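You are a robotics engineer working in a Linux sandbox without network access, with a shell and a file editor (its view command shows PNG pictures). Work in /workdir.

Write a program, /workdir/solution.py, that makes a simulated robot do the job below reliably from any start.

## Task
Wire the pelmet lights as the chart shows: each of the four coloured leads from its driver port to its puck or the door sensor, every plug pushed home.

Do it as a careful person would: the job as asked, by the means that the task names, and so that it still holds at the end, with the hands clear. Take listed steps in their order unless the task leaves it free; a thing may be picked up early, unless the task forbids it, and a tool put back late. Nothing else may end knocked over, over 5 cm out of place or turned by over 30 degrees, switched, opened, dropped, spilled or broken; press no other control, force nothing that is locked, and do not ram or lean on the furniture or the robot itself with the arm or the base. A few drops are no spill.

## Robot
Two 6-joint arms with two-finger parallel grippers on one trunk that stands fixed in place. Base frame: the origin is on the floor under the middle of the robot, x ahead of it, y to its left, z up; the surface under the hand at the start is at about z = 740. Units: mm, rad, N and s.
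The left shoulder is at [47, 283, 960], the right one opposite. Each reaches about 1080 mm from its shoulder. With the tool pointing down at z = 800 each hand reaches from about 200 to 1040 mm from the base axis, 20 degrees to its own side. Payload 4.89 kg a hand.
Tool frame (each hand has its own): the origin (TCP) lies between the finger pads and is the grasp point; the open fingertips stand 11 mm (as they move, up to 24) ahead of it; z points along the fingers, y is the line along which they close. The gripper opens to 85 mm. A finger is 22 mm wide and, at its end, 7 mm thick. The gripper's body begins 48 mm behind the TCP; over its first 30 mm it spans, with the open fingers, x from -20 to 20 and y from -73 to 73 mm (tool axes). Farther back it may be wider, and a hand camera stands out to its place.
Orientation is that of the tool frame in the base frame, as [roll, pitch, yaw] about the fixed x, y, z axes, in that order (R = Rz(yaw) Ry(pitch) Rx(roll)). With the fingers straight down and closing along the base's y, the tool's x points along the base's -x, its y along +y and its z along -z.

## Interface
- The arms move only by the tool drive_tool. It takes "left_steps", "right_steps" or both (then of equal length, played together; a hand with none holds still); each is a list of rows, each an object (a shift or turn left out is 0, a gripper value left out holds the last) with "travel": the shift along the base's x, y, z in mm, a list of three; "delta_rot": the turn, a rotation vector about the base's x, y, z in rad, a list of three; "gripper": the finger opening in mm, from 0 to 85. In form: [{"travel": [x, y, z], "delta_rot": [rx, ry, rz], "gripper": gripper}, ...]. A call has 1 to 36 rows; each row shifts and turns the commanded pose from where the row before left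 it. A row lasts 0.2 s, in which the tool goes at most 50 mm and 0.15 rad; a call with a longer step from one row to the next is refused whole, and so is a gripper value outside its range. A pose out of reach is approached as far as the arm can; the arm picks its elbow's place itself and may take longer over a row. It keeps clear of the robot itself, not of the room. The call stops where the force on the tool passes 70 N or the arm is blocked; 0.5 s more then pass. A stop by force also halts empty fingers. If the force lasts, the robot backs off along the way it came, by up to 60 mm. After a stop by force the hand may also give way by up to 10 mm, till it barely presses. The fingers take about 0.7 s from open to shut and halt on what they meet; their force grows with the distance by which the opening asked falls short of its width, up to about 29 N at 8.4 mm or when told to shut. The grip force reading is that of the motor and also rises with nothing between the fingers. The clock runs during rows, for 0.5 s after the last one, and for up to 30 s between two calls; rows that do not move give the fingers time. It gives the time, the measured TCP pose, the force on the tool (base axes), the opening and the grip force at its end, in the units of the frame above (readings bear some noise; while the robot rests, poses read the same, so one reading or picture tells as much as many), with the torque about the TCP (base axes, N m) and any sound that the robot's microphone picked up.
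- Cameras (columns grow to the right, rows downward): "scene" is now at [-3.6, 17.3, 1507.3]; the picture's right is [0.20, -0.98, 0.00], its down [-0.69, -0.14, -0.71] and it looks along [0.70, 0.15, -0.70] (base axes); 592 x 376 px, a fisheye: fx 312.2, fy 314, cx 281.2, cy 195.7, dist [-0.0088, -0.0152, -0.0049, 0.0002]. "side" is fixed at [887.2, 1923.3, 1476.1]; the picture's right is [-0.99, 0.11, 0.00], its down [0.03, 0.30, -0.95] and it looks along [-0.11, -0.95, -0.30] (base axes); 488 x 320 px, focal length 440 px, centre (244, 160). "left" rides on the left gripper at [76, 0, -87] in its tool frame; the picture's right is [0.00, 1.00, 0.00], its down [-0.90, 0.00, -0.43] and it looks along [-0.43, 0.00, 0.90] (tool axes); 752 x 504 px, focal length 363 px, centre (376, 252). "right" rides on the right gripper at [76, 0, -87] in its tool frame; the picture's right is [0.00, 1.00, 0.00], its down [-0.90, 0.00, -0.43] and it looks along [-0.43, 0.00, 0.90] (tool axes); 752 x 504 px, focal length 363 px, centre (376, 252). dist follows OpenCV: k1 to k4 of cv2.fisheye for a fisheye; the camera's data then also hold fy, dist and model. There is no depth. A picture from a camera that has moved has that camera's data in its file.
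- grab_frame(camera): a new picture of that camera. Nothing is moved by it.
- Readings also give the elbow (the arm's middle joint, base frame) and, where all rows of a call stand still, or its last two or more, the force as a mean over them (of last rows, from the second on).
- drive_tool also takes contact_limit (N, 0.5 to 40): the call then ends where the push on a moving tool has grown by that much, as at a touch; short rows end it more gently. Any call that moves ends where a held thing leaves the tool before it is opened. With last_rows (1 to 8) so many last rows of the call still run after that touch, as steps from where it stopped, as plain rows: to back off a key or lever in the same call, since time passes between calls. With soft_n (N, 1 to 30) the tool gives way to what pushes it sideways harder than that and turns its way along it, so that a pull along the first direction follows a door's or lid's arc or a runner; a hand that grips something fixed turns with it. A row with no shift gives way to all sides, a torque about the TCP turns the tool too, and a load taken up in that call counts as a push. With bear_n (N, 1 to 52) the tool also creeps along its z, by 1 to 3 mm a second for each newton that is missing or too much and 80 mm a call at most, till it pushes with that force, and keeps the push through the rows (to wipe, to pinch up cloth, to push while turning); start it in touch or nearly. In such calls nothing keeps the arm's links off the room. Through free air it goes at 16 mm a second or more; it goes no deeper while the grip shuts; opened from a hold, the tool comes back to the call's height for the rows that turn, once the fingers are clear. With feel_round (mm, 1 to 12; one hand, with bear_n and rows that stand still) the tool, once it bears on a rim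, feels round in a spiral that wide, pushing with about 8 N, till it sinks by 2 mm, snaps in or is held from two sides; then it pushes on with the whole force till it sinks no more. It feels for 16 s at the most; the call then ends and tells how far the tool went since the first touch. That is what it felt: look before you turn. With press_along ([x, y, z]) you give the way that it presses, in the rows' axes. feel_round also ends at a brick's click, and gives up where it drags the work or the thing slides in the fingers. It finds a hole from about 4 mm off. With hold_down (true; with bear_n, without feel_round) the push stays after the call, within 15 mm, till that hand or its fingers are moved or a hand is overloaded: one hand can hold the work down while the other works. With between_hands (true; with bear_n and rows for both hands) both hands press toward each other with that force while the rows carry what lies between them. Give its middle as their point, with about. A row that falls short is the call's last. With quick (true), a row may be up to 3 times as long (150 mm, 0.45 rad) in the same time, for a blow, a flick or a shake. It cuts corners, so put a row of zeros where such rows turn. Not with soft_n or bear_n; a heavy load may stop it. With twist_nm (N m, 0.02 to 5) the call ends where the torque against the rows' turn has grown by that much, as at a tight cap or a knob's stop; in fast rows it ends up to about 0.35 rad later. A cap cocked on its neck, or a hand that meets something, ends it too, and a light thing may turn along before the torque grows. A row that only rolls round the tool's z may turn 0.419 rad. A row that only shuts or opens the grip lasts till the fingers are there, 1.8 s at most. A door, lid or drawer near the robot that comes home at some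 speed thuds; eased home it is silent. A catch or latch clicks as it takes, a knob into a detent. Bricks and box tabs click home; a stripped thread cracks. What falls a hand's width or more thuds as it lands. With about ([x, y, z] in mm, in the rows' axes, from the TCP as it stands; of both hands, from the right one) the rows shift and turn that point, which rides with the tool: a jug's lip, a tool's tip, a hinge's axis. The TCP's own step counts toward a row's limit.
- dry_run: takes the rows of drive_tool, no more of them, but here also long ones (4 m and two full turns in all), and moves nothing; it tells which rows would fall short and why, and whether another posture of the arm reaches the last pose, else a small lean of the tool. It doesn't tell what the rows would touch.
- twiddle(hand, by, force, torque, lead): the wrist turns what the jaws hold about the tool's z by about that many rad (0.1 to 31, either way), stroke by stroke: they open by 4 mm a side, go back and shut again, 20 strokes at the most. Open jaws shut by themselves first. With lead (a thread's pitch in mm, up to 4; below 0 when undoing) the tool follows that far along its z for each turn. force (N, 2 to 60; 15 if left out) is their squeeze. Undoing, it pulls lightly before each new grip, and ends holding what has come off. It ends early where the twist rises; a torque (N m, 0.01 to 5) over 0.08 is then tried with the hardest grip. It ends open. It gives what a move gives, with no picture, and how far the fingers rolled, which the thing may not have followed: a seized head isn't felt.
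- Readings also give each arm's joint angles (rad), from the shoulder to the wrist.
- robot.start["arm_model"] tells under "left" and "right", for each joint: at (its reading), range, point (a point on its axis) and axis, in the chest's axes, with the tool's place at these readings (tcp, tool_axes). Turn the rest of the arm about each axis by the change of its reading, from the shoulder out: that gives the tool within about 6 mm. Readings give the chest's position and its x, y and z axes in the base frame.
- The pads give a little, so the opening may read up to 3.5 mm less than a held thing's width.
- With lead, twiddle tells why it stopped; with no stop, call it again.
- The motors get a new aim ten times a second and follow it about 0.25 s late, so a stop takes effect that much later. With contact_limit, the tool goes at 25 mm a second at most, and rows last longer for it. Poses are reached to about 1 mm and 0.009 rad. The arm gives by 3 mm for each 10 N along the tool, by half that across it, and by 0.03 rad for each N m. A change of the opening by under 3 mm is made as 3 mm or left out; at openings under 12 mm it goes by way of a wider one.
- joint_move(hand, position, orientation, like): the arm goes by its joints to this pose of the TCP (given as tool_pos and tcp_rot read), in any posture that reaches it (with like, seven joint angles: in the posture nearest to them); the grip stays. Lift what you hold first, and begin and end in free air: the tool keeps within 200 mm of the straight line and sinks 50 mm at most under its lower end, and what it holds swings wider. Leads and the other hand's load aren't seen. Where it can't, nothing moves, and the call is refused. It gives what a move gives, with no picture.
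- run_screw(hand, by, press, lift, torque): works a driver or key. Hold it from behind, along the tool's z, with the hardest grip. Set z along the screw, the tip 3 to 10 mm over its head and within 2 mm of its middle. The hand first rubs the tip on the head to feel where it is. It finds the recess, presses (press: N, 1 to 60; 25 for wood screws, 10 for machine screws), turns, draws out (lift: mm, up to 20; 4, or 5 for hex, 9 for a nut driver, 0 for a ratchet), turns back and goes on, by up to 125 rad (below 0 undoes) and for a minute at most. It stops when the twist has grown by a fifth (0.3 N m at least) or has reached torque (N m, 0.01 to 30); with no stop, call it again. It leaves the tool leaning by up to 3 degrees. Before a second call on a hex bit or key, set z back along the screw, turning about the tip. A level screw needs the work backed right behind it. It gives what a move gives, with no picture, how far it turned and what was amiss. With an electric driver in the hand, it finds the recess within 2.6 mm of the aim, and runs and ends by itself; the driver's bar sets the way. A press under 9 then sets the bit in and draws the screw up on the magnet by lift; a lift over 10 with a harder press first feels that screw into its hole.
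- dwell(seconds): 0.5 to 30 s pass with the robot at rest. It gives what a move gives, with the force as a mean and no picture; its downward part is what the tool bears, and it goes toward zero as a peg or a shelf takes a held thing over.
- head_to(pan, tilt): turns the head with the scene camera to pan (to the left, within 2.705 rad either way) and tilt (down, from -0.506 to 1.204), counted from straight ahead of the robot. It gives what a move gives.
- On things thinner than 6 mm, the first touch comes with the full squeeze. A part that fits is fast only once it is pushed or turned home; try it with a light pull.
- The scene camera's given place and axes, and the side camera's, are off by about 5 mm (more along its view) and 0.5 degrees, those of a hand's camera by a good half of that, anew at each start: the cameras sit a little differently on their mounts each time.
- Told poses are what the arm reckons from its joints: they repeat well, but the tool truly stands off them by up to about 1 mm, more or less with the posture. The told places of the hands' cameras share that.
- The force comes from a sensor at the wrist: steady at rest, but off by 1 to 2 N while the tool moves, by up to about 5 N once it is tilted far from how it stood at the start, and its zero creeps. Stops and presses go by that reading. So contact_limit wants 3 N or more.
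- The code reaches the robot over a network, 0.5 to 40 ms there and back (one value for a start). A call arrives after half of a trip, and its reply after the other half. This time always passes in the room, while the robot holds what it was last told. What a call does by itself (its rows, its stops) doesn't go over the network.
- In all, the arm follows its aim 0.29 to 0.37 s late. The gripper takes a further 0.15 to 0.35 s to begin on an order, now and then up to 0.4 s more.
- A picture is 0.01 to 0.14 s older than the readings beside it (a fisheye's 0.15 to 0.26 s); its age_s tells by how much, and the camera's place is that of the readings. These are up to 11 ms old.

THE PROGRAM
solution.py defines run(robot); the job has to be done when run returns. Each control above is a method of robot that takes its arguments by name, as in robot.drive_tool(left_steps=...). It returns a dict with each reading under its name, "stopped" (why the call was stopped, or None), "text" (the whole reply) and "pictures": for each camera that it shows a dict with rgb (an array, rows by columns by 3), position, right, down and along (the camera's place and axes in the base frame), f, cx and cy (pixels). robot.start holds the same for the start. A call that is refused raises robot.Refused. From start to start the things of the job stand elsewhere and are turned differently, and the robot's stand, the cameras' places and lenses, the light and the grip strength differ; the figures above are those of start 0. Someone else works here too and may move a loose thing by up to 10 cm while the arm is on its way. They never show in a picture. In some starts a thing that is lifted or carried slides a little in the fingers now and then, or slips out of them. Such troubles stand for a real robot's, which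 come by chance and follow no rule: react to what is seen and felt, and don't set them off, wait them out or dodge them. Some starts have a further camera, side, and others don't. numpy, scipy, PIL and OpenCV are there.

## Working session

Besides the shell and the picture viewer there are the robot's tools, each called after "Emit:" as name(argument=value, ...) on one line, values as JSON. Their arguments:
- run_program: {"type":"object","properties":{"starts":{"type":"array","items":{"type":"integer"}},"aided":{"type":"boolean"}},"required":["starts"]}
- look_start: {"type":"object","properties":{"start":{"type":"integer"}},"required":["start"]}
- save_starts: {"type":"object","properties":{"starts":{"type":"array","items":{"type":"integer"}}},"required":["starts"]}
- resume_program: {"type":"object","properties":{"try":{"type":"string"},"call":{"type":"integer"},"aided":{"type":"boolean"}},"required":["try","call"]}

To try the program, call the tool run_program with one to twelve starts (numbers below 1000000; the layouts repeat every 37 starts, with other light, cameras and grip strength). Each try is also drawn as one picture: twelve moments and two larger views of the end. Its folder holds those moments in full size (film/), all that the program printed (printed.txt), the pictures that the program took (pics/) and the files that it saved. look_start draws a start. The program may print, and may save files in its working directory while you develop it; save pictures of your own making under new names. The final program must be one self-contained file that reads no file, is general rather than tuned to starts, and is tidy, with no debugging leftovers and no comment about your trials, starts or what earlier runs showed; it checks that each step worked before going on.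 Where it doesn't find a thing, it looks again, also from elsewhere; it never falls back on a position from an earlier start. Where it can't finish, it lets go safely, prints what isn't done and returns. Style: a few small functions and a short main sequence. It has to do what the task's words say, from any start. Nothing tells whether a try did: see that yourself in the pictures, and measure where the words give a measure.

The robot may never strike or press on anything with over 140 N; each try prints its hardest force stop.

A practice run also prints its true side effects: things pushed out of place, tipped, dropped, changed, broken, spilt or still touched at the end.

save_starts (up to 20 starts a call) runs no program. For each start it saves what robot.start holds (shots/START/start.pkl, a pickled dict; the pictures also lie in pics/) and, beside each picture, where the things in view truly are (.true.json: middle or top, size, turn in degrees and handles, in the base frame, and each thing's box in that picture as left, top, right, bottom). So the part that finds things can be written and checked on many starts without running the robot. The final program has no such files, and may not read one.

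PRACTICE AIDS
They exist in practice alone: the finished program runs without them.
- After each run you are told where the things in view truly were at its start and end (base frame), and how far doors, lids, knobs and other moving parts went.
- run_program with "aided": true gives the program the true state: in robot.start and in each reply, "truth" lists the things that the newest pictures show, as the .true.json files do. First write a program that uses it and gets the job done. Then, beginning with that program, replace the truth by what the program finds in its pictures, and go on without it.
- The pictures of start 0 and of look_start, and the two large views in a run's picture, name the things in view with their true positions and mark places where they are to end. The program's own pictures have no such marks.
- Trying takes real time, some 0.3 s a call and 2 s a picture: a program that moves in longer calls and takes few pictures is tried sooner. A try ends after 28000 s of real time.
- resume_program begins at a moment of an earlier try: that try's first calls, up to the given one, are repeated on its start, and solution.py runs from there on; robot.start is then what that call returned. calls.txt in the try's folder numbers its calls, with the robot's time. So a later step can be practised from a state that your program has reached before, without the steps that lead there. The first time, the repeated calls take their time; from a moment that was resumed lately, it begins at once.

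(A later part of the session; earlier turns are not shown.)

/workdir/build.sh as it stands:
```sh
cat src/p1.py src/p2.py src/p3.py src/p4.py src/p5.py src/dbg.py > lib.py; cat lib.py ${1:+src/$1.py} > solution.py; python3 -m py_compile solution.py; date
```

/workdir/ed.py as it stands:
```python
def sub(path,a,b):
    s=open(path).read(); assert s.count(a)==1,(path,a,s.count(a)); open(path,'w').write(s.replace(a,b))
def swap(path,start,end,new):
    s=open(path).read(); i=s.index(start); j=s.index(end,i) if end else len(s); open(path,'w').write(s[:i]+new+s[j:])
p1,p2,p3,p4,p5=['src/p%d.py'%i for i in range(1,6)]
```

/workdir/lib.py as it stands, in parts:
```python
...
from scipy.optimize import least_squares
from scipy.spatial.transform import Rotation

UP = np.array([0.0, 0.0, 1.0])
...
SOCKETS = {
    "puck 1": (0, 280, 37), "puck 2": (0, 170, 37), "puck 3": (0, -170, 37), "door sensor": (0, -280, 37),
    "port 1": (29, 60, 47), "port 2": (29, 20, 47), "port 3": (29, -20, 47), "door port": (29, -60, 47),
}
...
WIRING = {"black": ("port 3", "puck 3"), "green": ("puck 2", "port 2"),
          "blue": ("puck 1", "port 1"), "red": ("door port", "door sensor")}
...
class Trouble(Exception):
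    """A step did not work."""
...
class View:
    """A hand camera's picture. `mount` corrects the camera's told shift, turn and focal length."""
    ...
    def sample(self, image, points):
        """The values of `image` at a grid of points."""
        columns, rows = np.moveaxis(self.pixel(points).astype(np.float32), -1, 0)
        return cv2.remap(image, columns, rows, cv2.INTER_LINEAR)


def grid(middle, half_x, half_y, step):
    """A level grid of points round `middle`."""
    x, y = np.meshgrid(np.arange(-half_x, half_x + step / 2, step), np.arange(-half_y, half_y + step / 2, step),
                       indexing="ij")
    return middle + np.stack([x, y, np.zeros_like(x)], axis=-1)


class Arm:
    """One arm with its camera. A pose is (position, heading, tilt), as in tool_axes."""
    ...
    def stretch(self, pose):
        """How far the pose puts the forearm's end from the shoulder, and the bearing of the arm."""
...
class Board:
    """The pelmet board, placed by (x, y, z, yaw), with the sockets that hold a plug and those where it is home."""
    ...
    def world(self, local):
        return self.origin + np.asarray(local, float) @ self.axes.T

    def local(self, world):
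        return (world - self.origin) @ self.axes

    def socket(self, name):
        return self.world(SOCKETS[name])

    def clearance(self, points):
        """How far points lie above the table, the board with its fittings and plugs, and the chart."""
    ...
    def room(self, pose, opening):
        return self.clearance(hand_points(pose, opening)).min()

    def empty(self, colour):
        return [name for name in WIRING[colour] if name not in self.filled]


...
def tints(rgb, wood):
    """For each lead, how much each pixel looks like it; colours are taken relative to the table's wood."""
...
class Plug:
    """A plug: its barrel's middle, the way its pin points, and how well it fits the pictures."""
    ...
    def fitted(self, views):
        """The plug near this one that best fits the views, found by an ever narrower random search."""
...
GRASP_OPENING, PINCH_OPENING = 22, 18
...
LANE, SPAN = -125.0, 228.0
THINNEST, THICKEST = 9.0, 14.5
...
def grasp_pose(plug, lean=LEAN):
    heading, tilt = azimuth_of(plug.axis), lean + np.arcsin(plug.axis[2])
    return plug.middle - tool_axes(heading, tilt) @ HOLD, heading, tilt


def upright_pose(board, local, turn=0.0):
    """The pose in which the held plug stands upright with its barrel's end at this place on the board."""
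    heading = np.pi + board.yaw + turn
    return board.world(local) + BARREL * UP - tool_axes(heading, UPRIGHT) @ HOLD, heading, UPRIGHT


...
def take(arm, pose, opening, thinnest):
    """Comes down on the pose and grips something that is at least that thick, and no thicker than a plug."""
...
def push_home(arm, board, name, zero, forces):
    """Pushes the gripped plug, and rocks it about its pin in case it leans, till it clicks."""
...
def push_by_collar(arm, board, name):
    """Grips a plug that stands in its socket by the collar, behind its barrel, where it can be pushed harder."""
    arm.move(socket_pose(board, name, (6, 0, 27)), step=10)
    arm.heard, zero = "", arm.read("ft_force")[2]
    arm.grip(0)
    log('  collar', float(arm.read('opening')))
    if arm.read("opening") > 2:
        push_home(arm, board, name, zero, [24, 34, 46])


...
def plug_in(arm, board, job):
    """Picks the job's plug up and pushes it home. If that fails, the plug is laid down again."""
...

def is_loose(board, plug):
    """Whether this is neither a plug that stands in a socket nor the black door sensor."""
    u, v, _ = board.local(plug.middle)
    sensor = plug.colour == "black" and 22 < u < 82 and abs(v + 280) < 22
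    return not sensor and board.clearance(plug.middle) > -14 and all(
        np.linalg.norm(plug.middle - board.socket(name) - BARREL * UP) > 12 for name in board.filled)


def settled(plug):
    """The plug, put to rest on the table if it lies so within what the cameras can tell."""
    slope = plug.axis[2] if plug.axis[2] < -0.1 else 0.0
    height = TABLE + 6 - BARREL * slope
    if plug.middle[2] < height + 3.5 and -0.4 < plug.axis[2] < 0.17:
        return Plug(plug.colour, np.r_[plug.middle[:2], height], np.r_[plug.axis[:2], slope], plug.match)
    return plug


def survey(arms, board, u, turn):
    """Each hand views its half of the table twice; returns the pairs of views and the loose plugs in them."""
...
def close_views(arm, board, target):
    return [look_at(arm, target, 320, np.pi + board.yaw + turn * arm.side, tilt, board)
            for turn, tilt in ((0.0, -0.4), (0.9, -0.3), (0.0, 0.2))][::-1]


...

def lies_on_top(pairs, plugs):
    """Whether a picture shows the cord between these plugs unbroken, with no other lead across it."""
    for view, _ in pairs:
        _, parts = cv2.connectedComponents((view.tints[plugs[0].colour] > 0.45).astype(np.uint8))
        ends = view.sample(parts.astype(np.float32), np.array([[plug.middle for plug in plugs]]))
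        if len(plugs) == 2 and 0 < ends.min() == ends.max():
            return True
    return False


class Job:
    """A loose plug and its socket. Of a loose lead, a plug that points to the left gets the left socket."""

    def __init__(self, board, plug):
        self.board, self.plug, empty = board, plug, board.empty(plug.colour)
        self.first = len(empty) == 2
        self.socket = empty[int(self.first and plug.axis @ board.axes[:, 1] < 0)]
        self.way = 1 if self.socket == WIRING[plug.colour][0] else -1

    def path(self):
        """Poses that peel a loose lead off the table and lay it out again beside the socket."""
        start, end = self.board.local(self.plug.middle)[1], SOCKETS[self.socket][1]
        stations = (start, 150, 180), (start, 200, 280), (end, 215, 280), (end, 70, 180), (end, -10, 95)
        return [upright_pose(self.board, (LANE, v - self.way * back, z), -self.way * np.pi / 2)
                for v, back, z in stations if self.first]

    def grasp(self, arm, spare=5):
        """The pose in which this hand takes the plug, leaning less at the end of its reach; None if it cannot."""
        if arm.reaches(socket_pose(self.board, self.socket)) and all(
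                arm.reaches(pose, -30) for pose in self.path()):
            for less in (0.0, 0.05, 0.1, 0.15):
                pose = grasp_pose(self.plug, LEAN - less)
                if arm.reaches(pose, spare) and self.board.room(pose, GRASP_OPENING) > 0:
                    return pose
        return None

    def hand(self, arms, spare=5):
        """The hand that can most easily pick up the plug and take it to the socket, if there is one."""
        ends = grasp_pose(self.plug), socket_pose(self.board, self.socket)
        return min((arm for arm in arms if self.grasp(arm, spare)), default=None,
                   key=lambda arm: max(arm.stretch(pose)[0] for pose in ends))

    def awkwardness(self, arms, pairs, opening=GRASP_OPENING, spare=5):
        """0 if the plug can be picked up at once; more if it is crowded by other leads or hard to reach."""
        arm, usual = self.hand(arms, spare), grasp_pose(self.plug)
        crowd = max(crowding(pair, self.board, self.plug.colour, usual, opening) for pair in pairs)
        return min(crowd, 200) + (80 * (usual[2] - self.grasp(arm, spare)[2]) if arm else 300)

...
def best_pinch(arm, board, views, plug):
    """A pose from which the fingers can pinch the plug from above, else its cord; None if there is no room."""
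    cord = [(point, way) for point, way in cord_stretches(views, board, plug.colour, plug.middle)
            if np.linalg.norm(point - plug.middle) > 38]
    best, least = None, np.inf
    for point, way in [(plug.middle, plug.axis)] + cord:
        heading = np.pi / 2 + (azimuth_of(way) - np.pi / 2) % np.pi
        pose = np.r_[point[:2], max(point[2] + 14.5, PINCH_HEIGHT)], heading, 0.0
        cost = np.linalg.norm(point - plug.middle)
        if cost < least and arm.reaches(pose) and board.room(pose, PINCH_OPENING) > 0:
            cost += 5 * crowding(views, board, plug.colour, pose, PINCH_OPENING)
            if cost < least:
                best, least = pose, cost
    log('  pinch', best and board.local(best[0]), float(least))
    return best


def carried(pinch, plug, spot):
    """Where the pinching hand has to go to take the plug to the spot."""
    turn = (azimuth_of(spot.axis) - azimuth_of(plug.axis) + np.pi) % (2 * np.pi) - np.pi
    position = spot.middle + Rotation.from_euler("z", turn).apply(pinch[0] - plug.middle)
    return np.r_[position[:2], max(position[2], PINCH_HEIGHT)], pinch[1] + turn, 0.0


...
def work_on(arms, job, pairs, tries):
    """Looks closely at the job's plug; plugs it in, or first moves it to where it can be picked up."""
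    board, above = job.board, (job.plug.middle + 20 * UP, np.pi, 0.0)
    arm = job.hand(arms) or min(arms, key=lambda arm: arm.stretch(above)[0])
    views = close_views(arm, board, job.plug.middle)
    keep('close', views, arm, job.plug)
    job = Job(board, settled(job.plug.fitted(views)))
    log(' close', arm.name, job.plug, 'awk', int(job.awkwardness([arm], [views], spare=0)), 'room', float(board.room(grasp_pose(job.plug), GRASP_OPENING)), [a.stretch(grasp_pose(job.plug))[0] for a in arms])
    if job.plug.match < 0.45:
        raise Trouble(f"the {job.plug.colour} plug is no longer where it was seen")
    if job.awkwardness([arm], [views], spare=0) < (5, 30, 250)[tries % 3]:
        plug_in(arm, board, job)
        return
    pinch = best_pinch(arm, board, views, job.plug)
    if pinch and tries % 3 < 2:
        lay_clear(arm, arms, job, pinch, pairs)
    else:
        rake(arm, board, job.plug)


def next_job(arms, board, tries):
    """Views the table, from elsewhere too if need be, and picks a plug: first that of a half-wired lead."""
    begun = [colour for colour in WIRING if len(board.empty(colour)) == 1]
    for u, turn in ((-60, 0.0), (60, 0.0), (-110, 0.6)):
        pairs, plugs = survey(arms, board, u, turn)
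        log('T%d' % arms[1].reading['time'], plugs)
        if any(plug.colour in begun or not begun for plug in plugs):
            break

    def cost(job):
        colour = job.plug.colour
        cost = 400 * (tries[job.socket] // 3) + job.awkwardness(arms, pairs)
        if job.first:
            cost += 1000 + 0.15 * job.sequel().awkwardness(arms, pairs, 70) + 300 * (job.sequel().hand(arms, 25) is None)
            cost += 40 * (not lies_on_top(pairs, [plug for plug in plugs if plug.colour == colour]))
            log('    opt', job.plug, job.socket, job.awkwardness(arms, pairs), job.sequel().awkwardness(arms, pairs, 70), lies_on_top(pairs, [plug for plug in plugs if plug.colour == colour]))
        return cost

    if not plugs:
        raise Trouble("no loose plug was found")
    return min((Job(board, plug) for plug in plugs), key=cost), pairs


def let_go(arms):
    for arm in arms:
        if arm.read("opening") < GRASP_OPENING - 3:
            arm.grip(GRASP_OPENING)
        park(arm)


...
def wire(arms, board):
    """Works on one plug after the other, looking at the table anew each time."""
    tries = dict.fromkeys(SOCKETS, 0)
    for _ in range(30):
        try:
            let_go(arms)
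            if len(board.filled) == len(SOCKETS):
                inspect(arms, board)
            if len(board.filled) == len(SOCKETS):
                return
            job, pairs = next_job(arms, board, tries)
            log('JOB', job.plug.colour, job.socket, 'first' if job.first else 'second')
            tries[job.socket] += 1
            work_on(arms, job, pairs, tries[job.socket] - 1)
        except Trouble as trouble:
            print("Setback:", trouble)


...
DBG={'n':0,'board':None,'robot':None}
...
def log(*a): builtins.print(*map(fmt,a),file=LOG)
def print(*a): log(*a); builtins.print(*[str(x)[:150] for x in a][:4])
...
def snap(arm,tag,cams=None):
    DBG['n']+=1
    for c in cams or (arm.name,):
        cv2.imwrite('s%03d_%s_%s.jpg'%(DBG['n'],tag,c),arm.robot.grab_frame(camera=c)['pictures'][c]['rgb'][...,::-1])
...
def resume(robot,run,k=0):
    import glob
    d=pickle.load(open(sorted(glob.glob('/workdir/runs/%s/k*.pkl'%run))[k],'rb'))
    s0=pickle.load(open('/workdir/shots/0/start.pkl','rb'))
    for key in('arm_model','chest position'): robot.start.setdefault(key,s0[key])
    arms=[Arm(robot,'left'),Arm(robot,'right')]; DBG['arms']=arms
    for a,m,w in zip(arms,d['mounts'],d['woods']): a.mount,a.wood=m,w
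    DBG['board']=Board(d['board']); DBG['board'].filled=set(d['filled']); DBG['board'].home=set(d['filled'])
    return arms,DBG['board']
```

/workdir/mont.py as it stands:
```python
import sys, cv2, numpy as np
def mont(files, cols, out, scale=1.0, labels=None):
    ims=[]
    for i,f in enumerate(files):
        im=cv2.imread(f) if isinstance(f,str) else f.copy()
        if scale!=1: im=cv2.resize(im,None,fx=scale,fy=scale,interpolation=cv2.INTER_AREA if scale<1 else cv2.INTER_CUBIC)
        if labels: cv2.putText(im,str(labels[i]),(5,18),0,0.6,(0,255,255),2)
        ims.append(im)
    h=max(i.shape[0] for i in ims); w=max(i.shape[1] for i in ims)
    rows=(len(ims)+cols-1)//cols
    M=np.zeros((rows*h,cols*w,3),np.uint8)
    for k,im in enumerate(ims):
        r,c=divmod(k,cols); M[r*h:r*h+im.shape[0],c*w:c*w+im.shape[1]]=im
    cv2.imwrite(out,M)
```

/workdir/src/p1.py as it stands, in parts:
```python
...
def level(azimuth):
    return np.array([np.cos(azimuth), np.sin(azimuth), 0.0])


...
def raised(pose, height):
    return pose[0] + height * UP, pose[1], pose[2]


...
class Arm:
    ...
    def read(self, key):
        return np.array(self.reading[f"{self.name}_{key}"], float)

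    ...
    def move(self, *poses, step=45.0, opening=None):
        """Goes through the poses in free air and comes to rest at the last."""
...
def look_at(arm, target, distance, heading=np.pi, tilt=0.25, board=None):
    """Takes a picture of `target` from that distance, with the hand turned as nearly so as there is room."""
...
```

```bash
cd /workdir && awk '$2>=139.5 && $2<=141.5' runs/028_start130/calls.txt; ls runs/028_start130/k* | sed -n 5,9p; cat > src/exp8.py <<'E'

def run(robot):
    arms,board=resume(robot,'028_start130',3); L,R=arms
    views=close_views(R,board,board.world((-25,-471,6)))
    plug=settled(Plug('blue',board.world((-25,-471,6)),level(np.radians(273))).fitted(views)); job=Job(board,plug); log(plug)
    look_at(L,board.world((-110,-250,90)),560,np.pi/2+0.5,-0.85)
    grasp=job.grasp(R,0); take(R,grasp,GRASP_OPENING,THINNEST)
    P=list(map(R.drawn_in,[raised(grasp,45)]+job.path()))
    mid=lambda a,b,t:(a[0]+(b[0]-a[0])*t,a[1]+(b[1]-a[1])*t,a[2]+(b[2]-a[2])*t)
    for p in [P[0],mid(P[0],P[1],.5),P[1],P[2],mid(P[2],P[3],.15),mid(P[2],P[3],.3)]:
        R.move(p,step=20); snap(L,'carry'); log(board.local(R.position),R.read('ft_force'))
E
sh build.sh exp8
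```

```text
74 140.2 s drive_tool
runs/028_start130/k006_survey.pkl
runs/028_start130/k007_close.pkl
runs/028_start130/k009_seat.pkl
runs/028_start130/k010_seat.pkl
runs/028_start130/k011_survey.pkl
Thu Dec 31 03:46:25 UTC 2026
```

Emit:
resume_program(try="runs/028_start130", call=74)

```text
start 130: the program ran to its end; ended at 171 s after 25 calls; force stops 0; side effects: loom blue flex b is still touched; picture: runs/029_start130/film.png
truly, at the start (base frame, mm): blue lighting lead middle [765.0, -315.0, 743.0]; blue lead plug middle [785.0, -148.0, 746.0], turned 2.0 degrees; blue lead plug middle [798.0, -480.0, 746.0], turned -178.0 degrees; green lighting lead middle [776.0, 242.0, 743.0]; green lead plug middle [746.0, 77.0, 746.0], turned 164.0 degrees; green lead plug middle [837.0, 397.0, 746.0], turned -16.0 degrees; black lighting lead middle [682.0, 122.0, 743.0]; black lead plug middle [691.0, -44.0, 746.0], turned -175.0 degrees; black lead plug middle [665.0, 287.0, 746.0], turned 4.0 degrees; red lighting lead middle [760.0, -166.0, 743.0]; red lead plug middle [762.0, 3.0, 746.0], turned -2.0 degrees; red lead plug middle [751.0, -334.0, 746.0], turned 179.0 degrees; lighting chart middle [1066.0, -125.0, 873.0], turned -81.0 degrees
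truly, at the end (base frame, mm): blue lighting lead middle [670.0, -107.0, 942.0]; blue lead plug middle [681.0, -125.0, 773.0], turned 43.0 degrees; blue lead plug middle [697.0, -118.0, 1035.0], turned -97.0 degrees; green lighting lead middle [711.0, 30.0, 750.0]; green lead plug middle [683.0, 99.0, 750.0], turned 142.0 degrees; green lead plug middle [757.0, 106.0, 746.0], turned -113.0 degrees; black lighting lead middle [682.0, 122.0, 743.0]; black lead plug middle [691.0, -44.0, 746.0], turned -176.0 degrees; black lead plug middle [665.0, 287.0, 746.0], turned 4.0 degrees; red lighting lead middle [689.0, -93.0, 767.0]; red lead plug middle [780.0, 3.0, 747.0], turned -28.0 degrees; red lead plug middle [608.0, -91.0, 711.0], turned 33.0 degrees; lighting chart middle [1066.0, -125.0, 873.0], turned -81.0 degrees
```

```bash
cd /workdir && cat runs/029_start130/log.txt | cut -c1-200; python3 - <<'E'
import cv2,glob,numpy as np
from mont import mont
fs=sorted(glob.glob('/workdir/runs/029_start130/s*carry*.jpg'))
mont([cv2.resize(cv2.imread(f)[30:310,200:520][::-1,::-1],None,fx=1.5,fy=1.5,interpolation=cv2.INTER_CUBIC) for f in fs],3,'viz/a.png',1.0,[str(i) for i in range(len(fs))])
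E
```

```text
blue(-25.2,-470.3,6.3 az273 p0 m0.89)
grip 12.40 [-0.1 -0.4 -0.2] [ 1.2 -2.1  0.2]
[ -26.  -458.9   72.9] [ 1.  -1.5 -0.7]
[ -74.8 -400.8  139.1] [-0.1  0.3 -0.5]
[-124.7 -341.4  204.4] [-1.9  0.3 -1.3]
[-124.8 -292.3  304.5] [-2.8  0.8 -2. ]
[-124.9 -209.5  304.9] [-2.1  0.1 -1.6]
[-125.4 -129.1  305. ] [-2.5  0.7 -1.3]
```

View /workdir/viz/a.png

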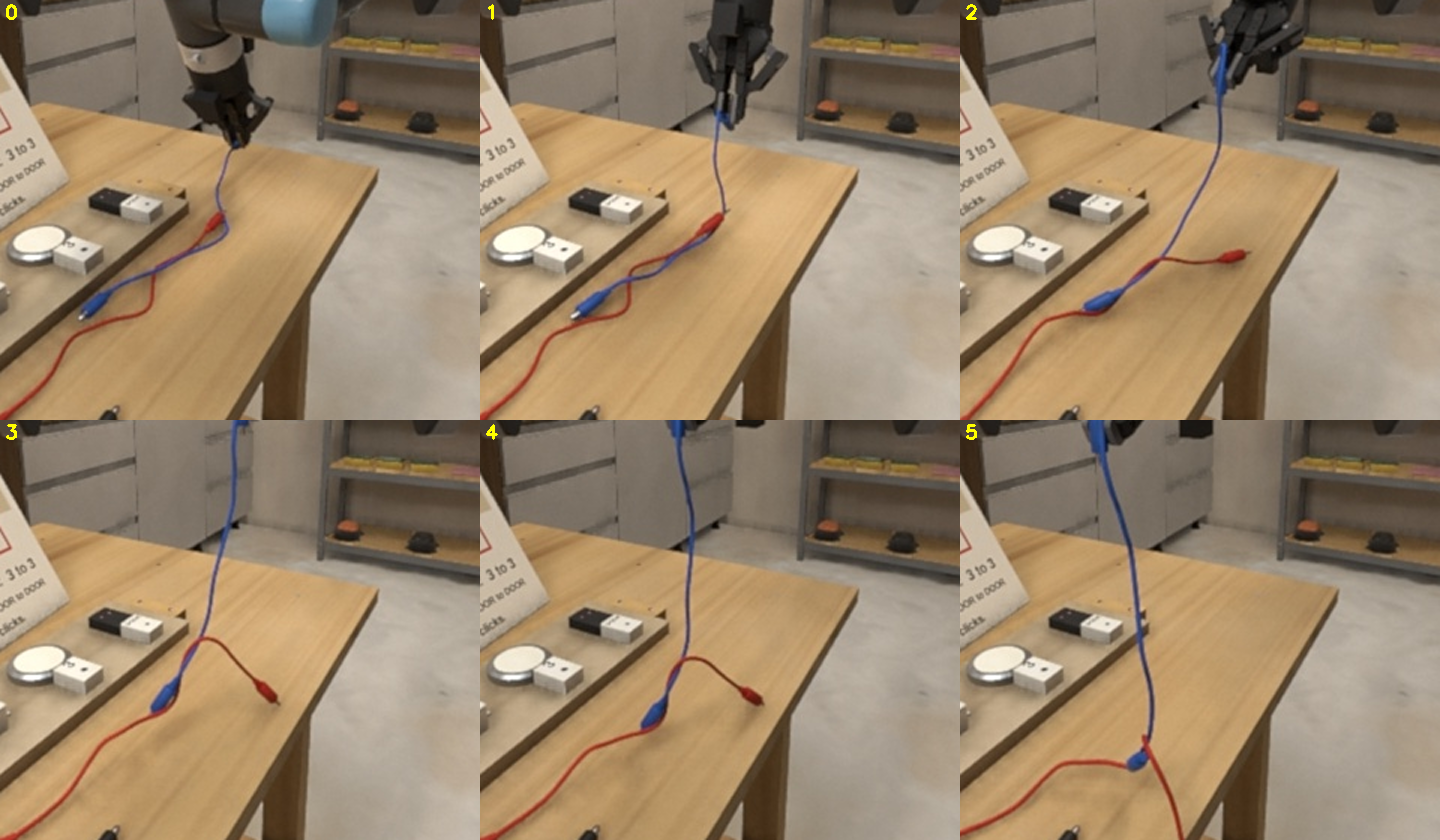

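```bash
cd /workdir && cat > t9.py <<'E'
from lib import *
import glob,re
def load(run,n=0):
    fs=sorted(glob.glob(run+'/k*_survey.pkl'))[2*n:2*n+2]; pairs=[]
    for f in fs:
        d=pickle.load(open(f,'rb')); i=int(d['arm']=='right'); b=Board(d['board']); b.filled=set(d['filled'])
        pairs.append([View(p,d['mounts'][i],d['woods'][i]) for p in d['pics']])
    l=[l for l in open(run+'/log.txt') if re.match(r'T\d',l)][n]
    plugs=[Plug(c,b.world((float(u),float(v),float(z))),level(np.radians(float(a))),1) for c,u,v,z,a in re.findall(r'(\w+)\((-?[\d.]+),(-?[\d.]+),([\d.-]+) az(\d+)',l)]
    return b,pairs,plugs
def firsts():
    seen={}
    for r in sorted(glob.glob('runs/02[2-58]_*')): seen.setdefault(int(r.split('start')[1])%37,[]).append(r)
    return dict(sorted(seen.items()))
def lmap(pairs,b,c,k=0):
    loc=grid(np.array([-80.,0,3]),130,620,1.0); area=b.world(loc)
    return np.max([p[k].sample(p[k].tints[c]*p[k].free,area)*(s*loc[...,1]>-15) for p,s in zip(pairs,(1,-1))],axis=0)
if __name__=='__main__':
  for lay,rs in firsts().items():
    out=[]
    for r in rs[:2]:
        b,pairs,plugs=load(r); M={c:lmap(pairs,b,c) for c in WIRING}; own={}; s=''
        for c in WIRING:
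            ps=[b.local(p.middle) for p in plugs if p.colour==c]; fl=''
            for th in (0.3,0.45):
                _,parts=cv2.connectedComponents((M[c]>th).astype(np.uint8)); e=[parts[int(p[0]+210),min(max(int(p[1]+620),0),1240)] for p in ps]
                fl+='W' if len(e)==2 and e[0]==e[1]>0 else '-'
            own[c]=np.isin(parts,[x for x in e if x]); s+=' %s%d%s'%(c[:3],len(ps),fl)
        t=[a[:3]+'x'+c[:3] for a,c in itertools.combinations(WIRING,2) if (cv2.dilate(own[a].astype(np.uint8),np.ones((9,9)))&own[c]).any()]
        out.append(s+' '+','.join(t))
    print(lay,' |'.join(out))
E
python3 t9.py
```

```text
1 bla2WW gre2WW blu1-- red2WW
1  bla2WW gre2WW blu1-- red2WW 
2 bla2WW gre2WW blu2WW red2WW bluxred | bla2-- gre2W- blu2WW red2WW bluxred
2  bla2WW gre2WW blu2WW red2WW bluxred | bla2-- gre2W- blu2WW red2WW bluxred
3 bla2WW gre2WW blu2WW red2WW
3  bla2WW gre2WW blu2WW red2WW 
4 bla2WW gre2WW blu2WW red2WW blaxred | bla2-- gre2W- blu2WW red2WW blaxred
4  bla2WW gre2WW blu2WW red2WW blaxred | bla2-- gre2W- blu2WW red2WW blaxred
5 bla2WW gre2WW blu2WW red2WW
5  bla2WW gre2WW blu2WW red2WW 
6 bla2-- gre2WW blu2WW red2WW blaxgre
6  bla2-- gre2WW blu2WW red2WW blaxgre
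7 bla2WW gre2WW blu2WW red2WW
7  bla2WW gre2WW blu2WW red2WW 
8 bla2WW gre2WW blu2WW red2WW
8  bla2WW gre2WW blu2WW red2WW 
9 bla2WW gre2WW blu2W- red2-- bluxred | bla2WW gre2WW blu2WW red2-- bluxred
9  bla2WW gre2WW blu2W- red2-- bluxred | bla2WW gre2WW blu2WW red2-- bluxred
10 bla2-- gre2WW blu2WW red2WW blaxgre | bla2-- gre2WW blu2WW red2WW blaxgre
10  bla2-- gre2WW blu2WW red2WW blaxgre | bla2-- gre2WW blu2WW red2WW blaxgre
11 bla2WW gre2WW blu2-- red2-- bluxred | bla2W- gre2W- blu2-- red2-- bluxred
11  bla2WW gre2WW blu2-- red2-- bluxred | bla2W- gre2W- blu2-- red2-- bluxred
12 bla2-- gre2W- blu2WW red2WW blaxgre
12  bla2-- gre2W- blu2WW red2WW blaxgre
13 bla2-- gre2-- blu2-- red2WW blaxgre,bluxred | bla2-- gre2-- blu2-- red2WW blaxgre,bluxred
13  bla2-- gre2-- blu2-- red2WW blaxgre,bluxred | bla2-- gre2-- blu2-- red2WW blaxgre,bluxred
14 bla2W- gre2WW blu2-- red2WW bluxred | bla2-- gre2W- blu2-- red2WW bluxred
14  bla2W- gre2WW blu2-- red2WW bluxred | bla2-- gre2W- blu2-- red2WW bluxred
15 bla2WW gre2WW blu2W- red2WW
15  bla2WW gre2WW blu2W- red2WW 
17 bla2-- gre2WW blu2-- red2WW blaxgre,bluxred | bla2-- gre2WW blu2-- red2WW blaxgre,bluxred
17  bla2-- gre2WW blu2-- red2WW blaxgre,bluxred | bla2-- gre2WW blu2-- red2WW blaxgre,bluxred
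18 bla2WW gre2WW blu2WW red2WW blaxgre | bla2WW gre2WW blu2WW red2WW blaxgre
18  bla2WW gre2WW blu2WW red2WW blaxgre | bla2WW gre2WW blu2WW red2WW blaxgre
19 bla3-- gre2WW blu2-- red2-- bluxred | bla2WW gre2WW blu2-- red2-- bluxred
19  bla3-- gre2WW blu2-- red2-- bluxred | bla2WW gre2WW blu2-- red2-- bluxred
20 bla2WW gre2WW blu2WW red2WW
20  bla2WW gre2WW blu2WW red2WW 
21 bla2-- gre2-- blu2WW red2WW blaxgre
21  bla2-- gre2-- blu2WW red2WW blaxgre
22 bla2WW gre2WW blu2WW red2WW
22  bla2WW gre2WW blu2WW red2WW 
23 bla2-- gre2WW blu2-- red2WW blaxgre
23  bla2-- gre2WW blu2-- red2WW blaxgre
25 bla2-- gre2-- blu2-- red2WW blaxgre,bluxred | bla2-- gre2-- blu2-- red2WW blaxgre,bluxred
25  bla2-- gre2-- blu2-- red2WW blaxgre,bluxred | bla2-- gre2-- blu2-- red2WW blaxgre,bluxred
26 bla2WW gre2WW blu2WW red2WW blaxgre
26  bla2WW gre2WW blu2WW red2WW blaxgre
27 bla2WW gre2WW blu2WW red2WW
27  bla2WW gre2WW blu2WW red2WW 
28 bla2WW gre2-- blu2-- red2WW blaxgre,bluxred | bla2W- gre2-- blu2-- red2WW blaxgre,bluxred
28  bla2WW gre2-- blu2-- red2WW blaxgre,bluxred | bla2W- gre2-- blu2-- red2WW blaxgre,bluxred
29 bla2-- gre2-- blu2WW red2WW blaxgre
29  bla2-- gre2-- blu2WW red2WW blaxgre
30 bla2-- gre2W- blu2WW red2WW
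30  bla2-- gre2W- blu2WW red2WW Traceback (most recent call last):
  File "/workdir/t9.py", line 26, in <module>
    _,parts=cv2.connectedComponents((M[c]>th).astype(np.uint8)); e=[parts[int(p[0]+210),min(max(int(p[1]+620),0),1240)] for p in ps]
                                                                    ~~~~~^^^^^^^^^^^^^^^^^^^^^^^^^^^^^^^^^^^^^^^^^^^^^^
IndexError: index 271 is out of bounds for axis 0 with size 261
```

```bash
cd /workdir && python3 - <<'E'
from ed import *
swap(p5,'def is_loose','def settled','''def is_loose(board, plug):
    """Whether this is neither a plug that stands in a socket, nor the cord above one, nor the black door sensor."""
    u, v, _ = board.local(plug.middle)
    sensor = plug.colour == "black" and 22 < u < 82 and abs(v + 280) < 22
    return not sensor and board.clearance(plug.middle) > -14 and all(
        np.linalg.norm((plug.middle - board.socket(name))[:2]) > 16 for name in board.filled)


''')
swap(p5,'def lies_on_top','class Job','''def lead_pieces(pairs, board, colour):
    """The unbroken pieces of a lead that the survey shows on the table, each as an array of points."""
    area = board.world(grid(np.array([-60.0, 0.0, 3.0]), 140, 600, 1.0))
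    halves = [view.sample(view.tints[colour] * view.free, area) * (side * board.local(area)[..., 1] > -15)
              for (view, _), side in zip(pairs, (1, -1))]
    seen = (np.maximum(*halves) > 0.3) & (board.clearance(area) > 0)
    count, labels, stats, _ = cv2.connectedComponentsWithStats(seen.astype(np.uint8))
    return [area[labels == k] for k in range(1, count) if stats[k, cv2.CC_STAT_AREA] > 40]


def snag(plug, pieces):
    """How far from the plug another lead lies over its cord. The farther, the likelier it is dragged along."""
    rest = [piece for piece in pieces[plug.colour] if np.linalg.norm(piece - plug.middle, axis=1).min() > 10]
    others = [piece for colour in pieces if colour != plug.colour for piece in pieces[colour]]
    if not rest or not others:
        return 0.0
    points = np.vstack(rest)
    touching = points[KDTree(np.vstack(others)).query(points)[0] < 5]
    return np.linalg.norm(touching - plug.middle, axis=1).max(initial=0.0)


def loose_end(board, colour, pieces):
    """Stands in for a plug that is nowhere to be seen: the foremost bit of its cord, if that is."""
    if not pieces:
        return []
    points = max(pieces, key=len)
    end = points[board.local(points)[:, 0].argmin()]
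    near = points[np.linalg.norm(points - end, axis=1) < 40]
    return [Plug(colour, end + 3 * UP, end - near.mean(axis=0))]


''')
sub(p1,'from scipy.spatial.transform','from scipy.spatial import KDTree\nfrom scipy.spatial.transform')
swap(p5,'    def path(self)','    def grasp(self','''    def path(self):
        """Poses that peel a loose lead off the table and lay it out again beside the socket."""
        (u, start, _), end = self.board.local(self.plug.middle), SOCKETS[self.socket][1]
        u = np.clip(u, LANE, -80)
        stations = [(u, start, 150, 180), (u, start, 200, 280),
                    (LANE, end, 215, 280), (LANE, end, 70, 180), (LANE, end, -10, 95)]
        return [upright_pose(self.board, (u, v - self.way * back, z), -self.way * np.pi / 2)
                for u, v, back, z in stations if self.first]

''')
sub(p5,'''    for point, way in [(plug.middle, plug.axis)] + cord:''','''    for point, way in [(plug.middle, plug.axis)] * (plug.match > 0) + cord:''')
sub(p5,'''    position = spot.middle + Rotation''','''    turn = np.clip(turn, -1.8, 1.8)
    position = spot.middle + Rotation''')
swap(p5,'''    job = Job(board, settled(job.plug.fitted(views)))''','''    pinch = best_pinch(arm, board, views, job.plug)''','''    if job.plug.match > 0:
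        job = Job(board, settled(job.plug.fitted(views)))
        log(' close', arm.name, job.plug, 'awk', int(job.awkwardness([arm], [views], spare=0)), 'room', float(board.room(grasp_pose(job.plug), GRASP_OPENING)), [a.stretch(grasp_pose(job.plug))[0] for a in arms])
        if job.plug.match < 0.45:
            raise Trouble(f"the {job.plug.colour} plug is no longer where it was seen")
        if job.awkwardness([arm], [views], spare=0) < (5, 30, 250)[tries % 3]:
            plug_in(arm, board, job)
            return
''')
swap(p5,'def next_job','def let_go','''def find_work(arms, board):
    """Views the table, from elsewhere too if the plug that is due is not seen; returns views, plugs and cords."""
    begun = [colour for colour in WIRING if len(board.empty(colour)) == 1]
    for u, turn in ((60, 0.0), (-110, 0.6), (-60, 0.0))[::-1]:
        pairs, plugs = survey(arms, board, u, turn)
        log('T%d' % arms[1].reading['time'], plugs)
        pieces = {colour: lead_pieces(pairs, board, colour) for colour in filter(board.empty, WIRING)}
        if any(plug.colour in begun or not begun for plug in plugs):
            return pairs, plugs, pieces
    return pairs, plugs + [end for colour in begun or pieces for end in loose_end(board, colour, pieces[colour])], pieces


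def choose_job(arms, board, pairs, plugs, pieces, tries):
    """Picks a plug: first that of a half-wired lead, else one of a lead that lies free and on top."""
    def cost(job):
        cost = 400 * (tries[job.socket] // 3) + job.awkwardness(arms, pairs)
        if job.first:
            sequel = job.sequel()
            cost += 1000 + 2 * snag(job.plug, pieces)
            cost += 0.15 * sequel.awkwardness(arms, pairs, 70) + 300 * (sequel.hand(arms, 25) is None)
            log('    opt', job.plug, job.socket, job.awkwardness(arms, pairs), sequel.awkwardness(arms, pairs, 70), sequel.hand(arms, 25) is None, int(snag(job.plug, pieces)))
        return cost

    if not plugs:
        raise Trouble("no loose plug was found")
    return min((Job(board, plug) for plug in plugs), key=cost)


''')
sub(p5,'((60, 0.0), (-110, 0.6), (-60, 0.0))[::-1]','((-60, 0.0), (60, 0.0), (-110, 0.6))')
sub(p5,'''            job, pairs = next_job(arms, board, tries)
''','''            pairs, plugs, pieces = find_work(arms, board)
            job = choose_job(arms, board, pairs, plugs, pieces, tries)
''')
sub(p4,'push_home(arm, board, name, zero, [24, 34, 46])','push_home(arm, board, name, zero, [22] if name in board.home else [24, 34, 46])')
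E
sh build.sh; cat > t10.py <<'E'
from t9 import *
import lib,builtins
from mont import mont
lib.log=lambda *a:None
class R: start=pickle.load(open('shots/0/start.pkl','rb'))
arms=[Arm(R,'left'),Arm(R,'right')]; ims=[];lab=[]
for lay,rs in firsts().items():
    b,pairs,plugs=load(rs[0]); DBG['board']=b; s=''; big=False; marks=[]
    while plugs:
        pieces={c:lead_pieces(pairs,b,c) for c in filter(b.empty,WIRING)}
        j=choose_job(arms,b,pairs,plugs,pieces,dict.fromkeys(SOCKETS,0)); sn=snag(j.plug,pieces); aw=j.awkwardness(arms,pairs)
        s+=' %s%s'%(j.plug.colour[:3],'L' if j.way>0 else 'R')+(' sn%d'%sn if sn else '')+(' aw%d'%aw if aw else '')+(' SEQ' if j.sequel().hand(arms,25) is None else '')+','
        big|=sn>0; marks.append(b.local(j.plug.middle))
        b.filled|=set(WIRING[j.plug.colour]); plugs=[p for p in plugs if p.colour!=j.plug.colour]
    if 'sn' in s or 'aw' in s or 'SEQ' in s: builtins.print(lay,s)
    if big:
        im=np.hstack([p[0].sample(p[0].rgb,grid(b.world((-90,290*sd,3)),110,290,1.0))[::-1,::-1,::-1] for p,sd in zip(pairs,(1,-1))]).copy()
        for k,m in enumerate(marks): cv2.putText(im,str(k+1),(int(580-m[1])-5,int(20-m[0])-10),0,0.7,(255,255,255),2)
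        ims.append(im); lab.append(str(lay))
mont(ims,2,'viz/a.png',0.68,lab)
E
python3 t10.py
```

```text
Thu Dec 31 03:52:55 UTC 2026
1  greR, redL, bluL sn270, blaL,
2  redR, greL, bluR aw300, blaL,
3  redR, greL, bluL, blaR aw300,
4  redR, blaR, bluR, greR aw300,
11  blaR, greR aw300, redR sn188, bluL aw300,
12  redR, blaR aw3, bluR, greR aw300,
13  redR aw29, bluR, greL sn175, blaL,
18  redL, bluL aw7, greL, blaL,
19  blaL, greL, redR sn121 aw43, bluR,
21  redR, bluR, greL sn124, blaL,
25  redL, bluR, blaL sn289, greL aw300,
29  redR, bluL, greL sn274 aw5, blaR,
30  redR, greR, blaL, bluR aw3,
32  greL, blaR sn113, redR sn25 aw135, bluR,
34  bluR, redR, greR sn336, blaL,
```

View /workdir/viz/a.png

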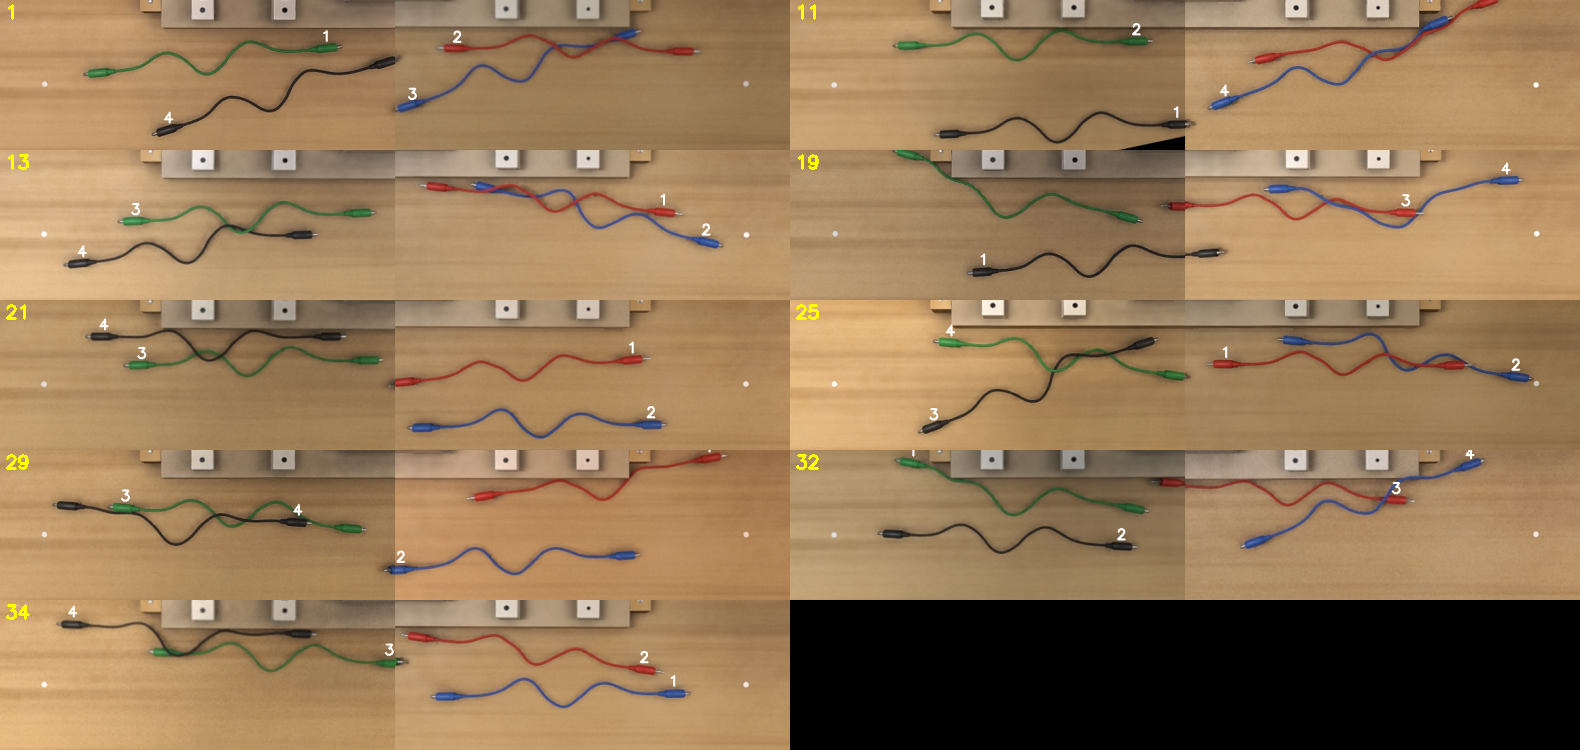

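```bash
cd /workdir; ls; ls src; wc -l src/*.py; cat src/build.sh 2>/dev/null || cat build.sh; ls runs | tail -20
```

```text
__pycache__
brief.py
build.sh
calan.py
colan.py
drag.py
ed.py
explib.py
geo.py
hv.py
lib.py
mont.py
odd.py
old
ortho.py
ov.py
pics
runs
shots
solution.py
src
start0
t1.py
t10.py
t2.py
t3.py
t4.py
t5.py
t6.py
t7.py
t8.py
t9.py
top.py
viz
dbg.py
exp1.py
exp2.py
exp3.py
exp4.py
exp5.py
exp6.py
exp7.py
exp8.py
p1.py
p2.py
p3.py
p4.py
p5.py
   54 src/dbg.py
   17 src/exp1.py
   37 src/exp2.py
   24 src/exp3.py
   22 src/exp4.py
   30 src/exp5.py
   20 src/exp6.py
   25 src/exp7.py
   11 src/exp8.py
  227 src/p1.py
  129 src/p2.py
  119 src/p3.py
  188 src/p4.py
  321 src/p5.py
 1224 total
cat src/p1.py src/p2.py src/p3.py src/p4.py src/p5.py src/dbg.py > lib.py; cat lib.py ${1:+src/$1.py} > solution.py; python3 -m py_compile solution.py; date
025_start80
025_start83
025_start85
025_start87
025_start88
025_start91
025_start99
026_start76
027_start76
028_start113
028_start115
028_start121
028_start122
028_start128
028_start129
028_start130
028_start136
028_start139
028_start145
029_start130
```

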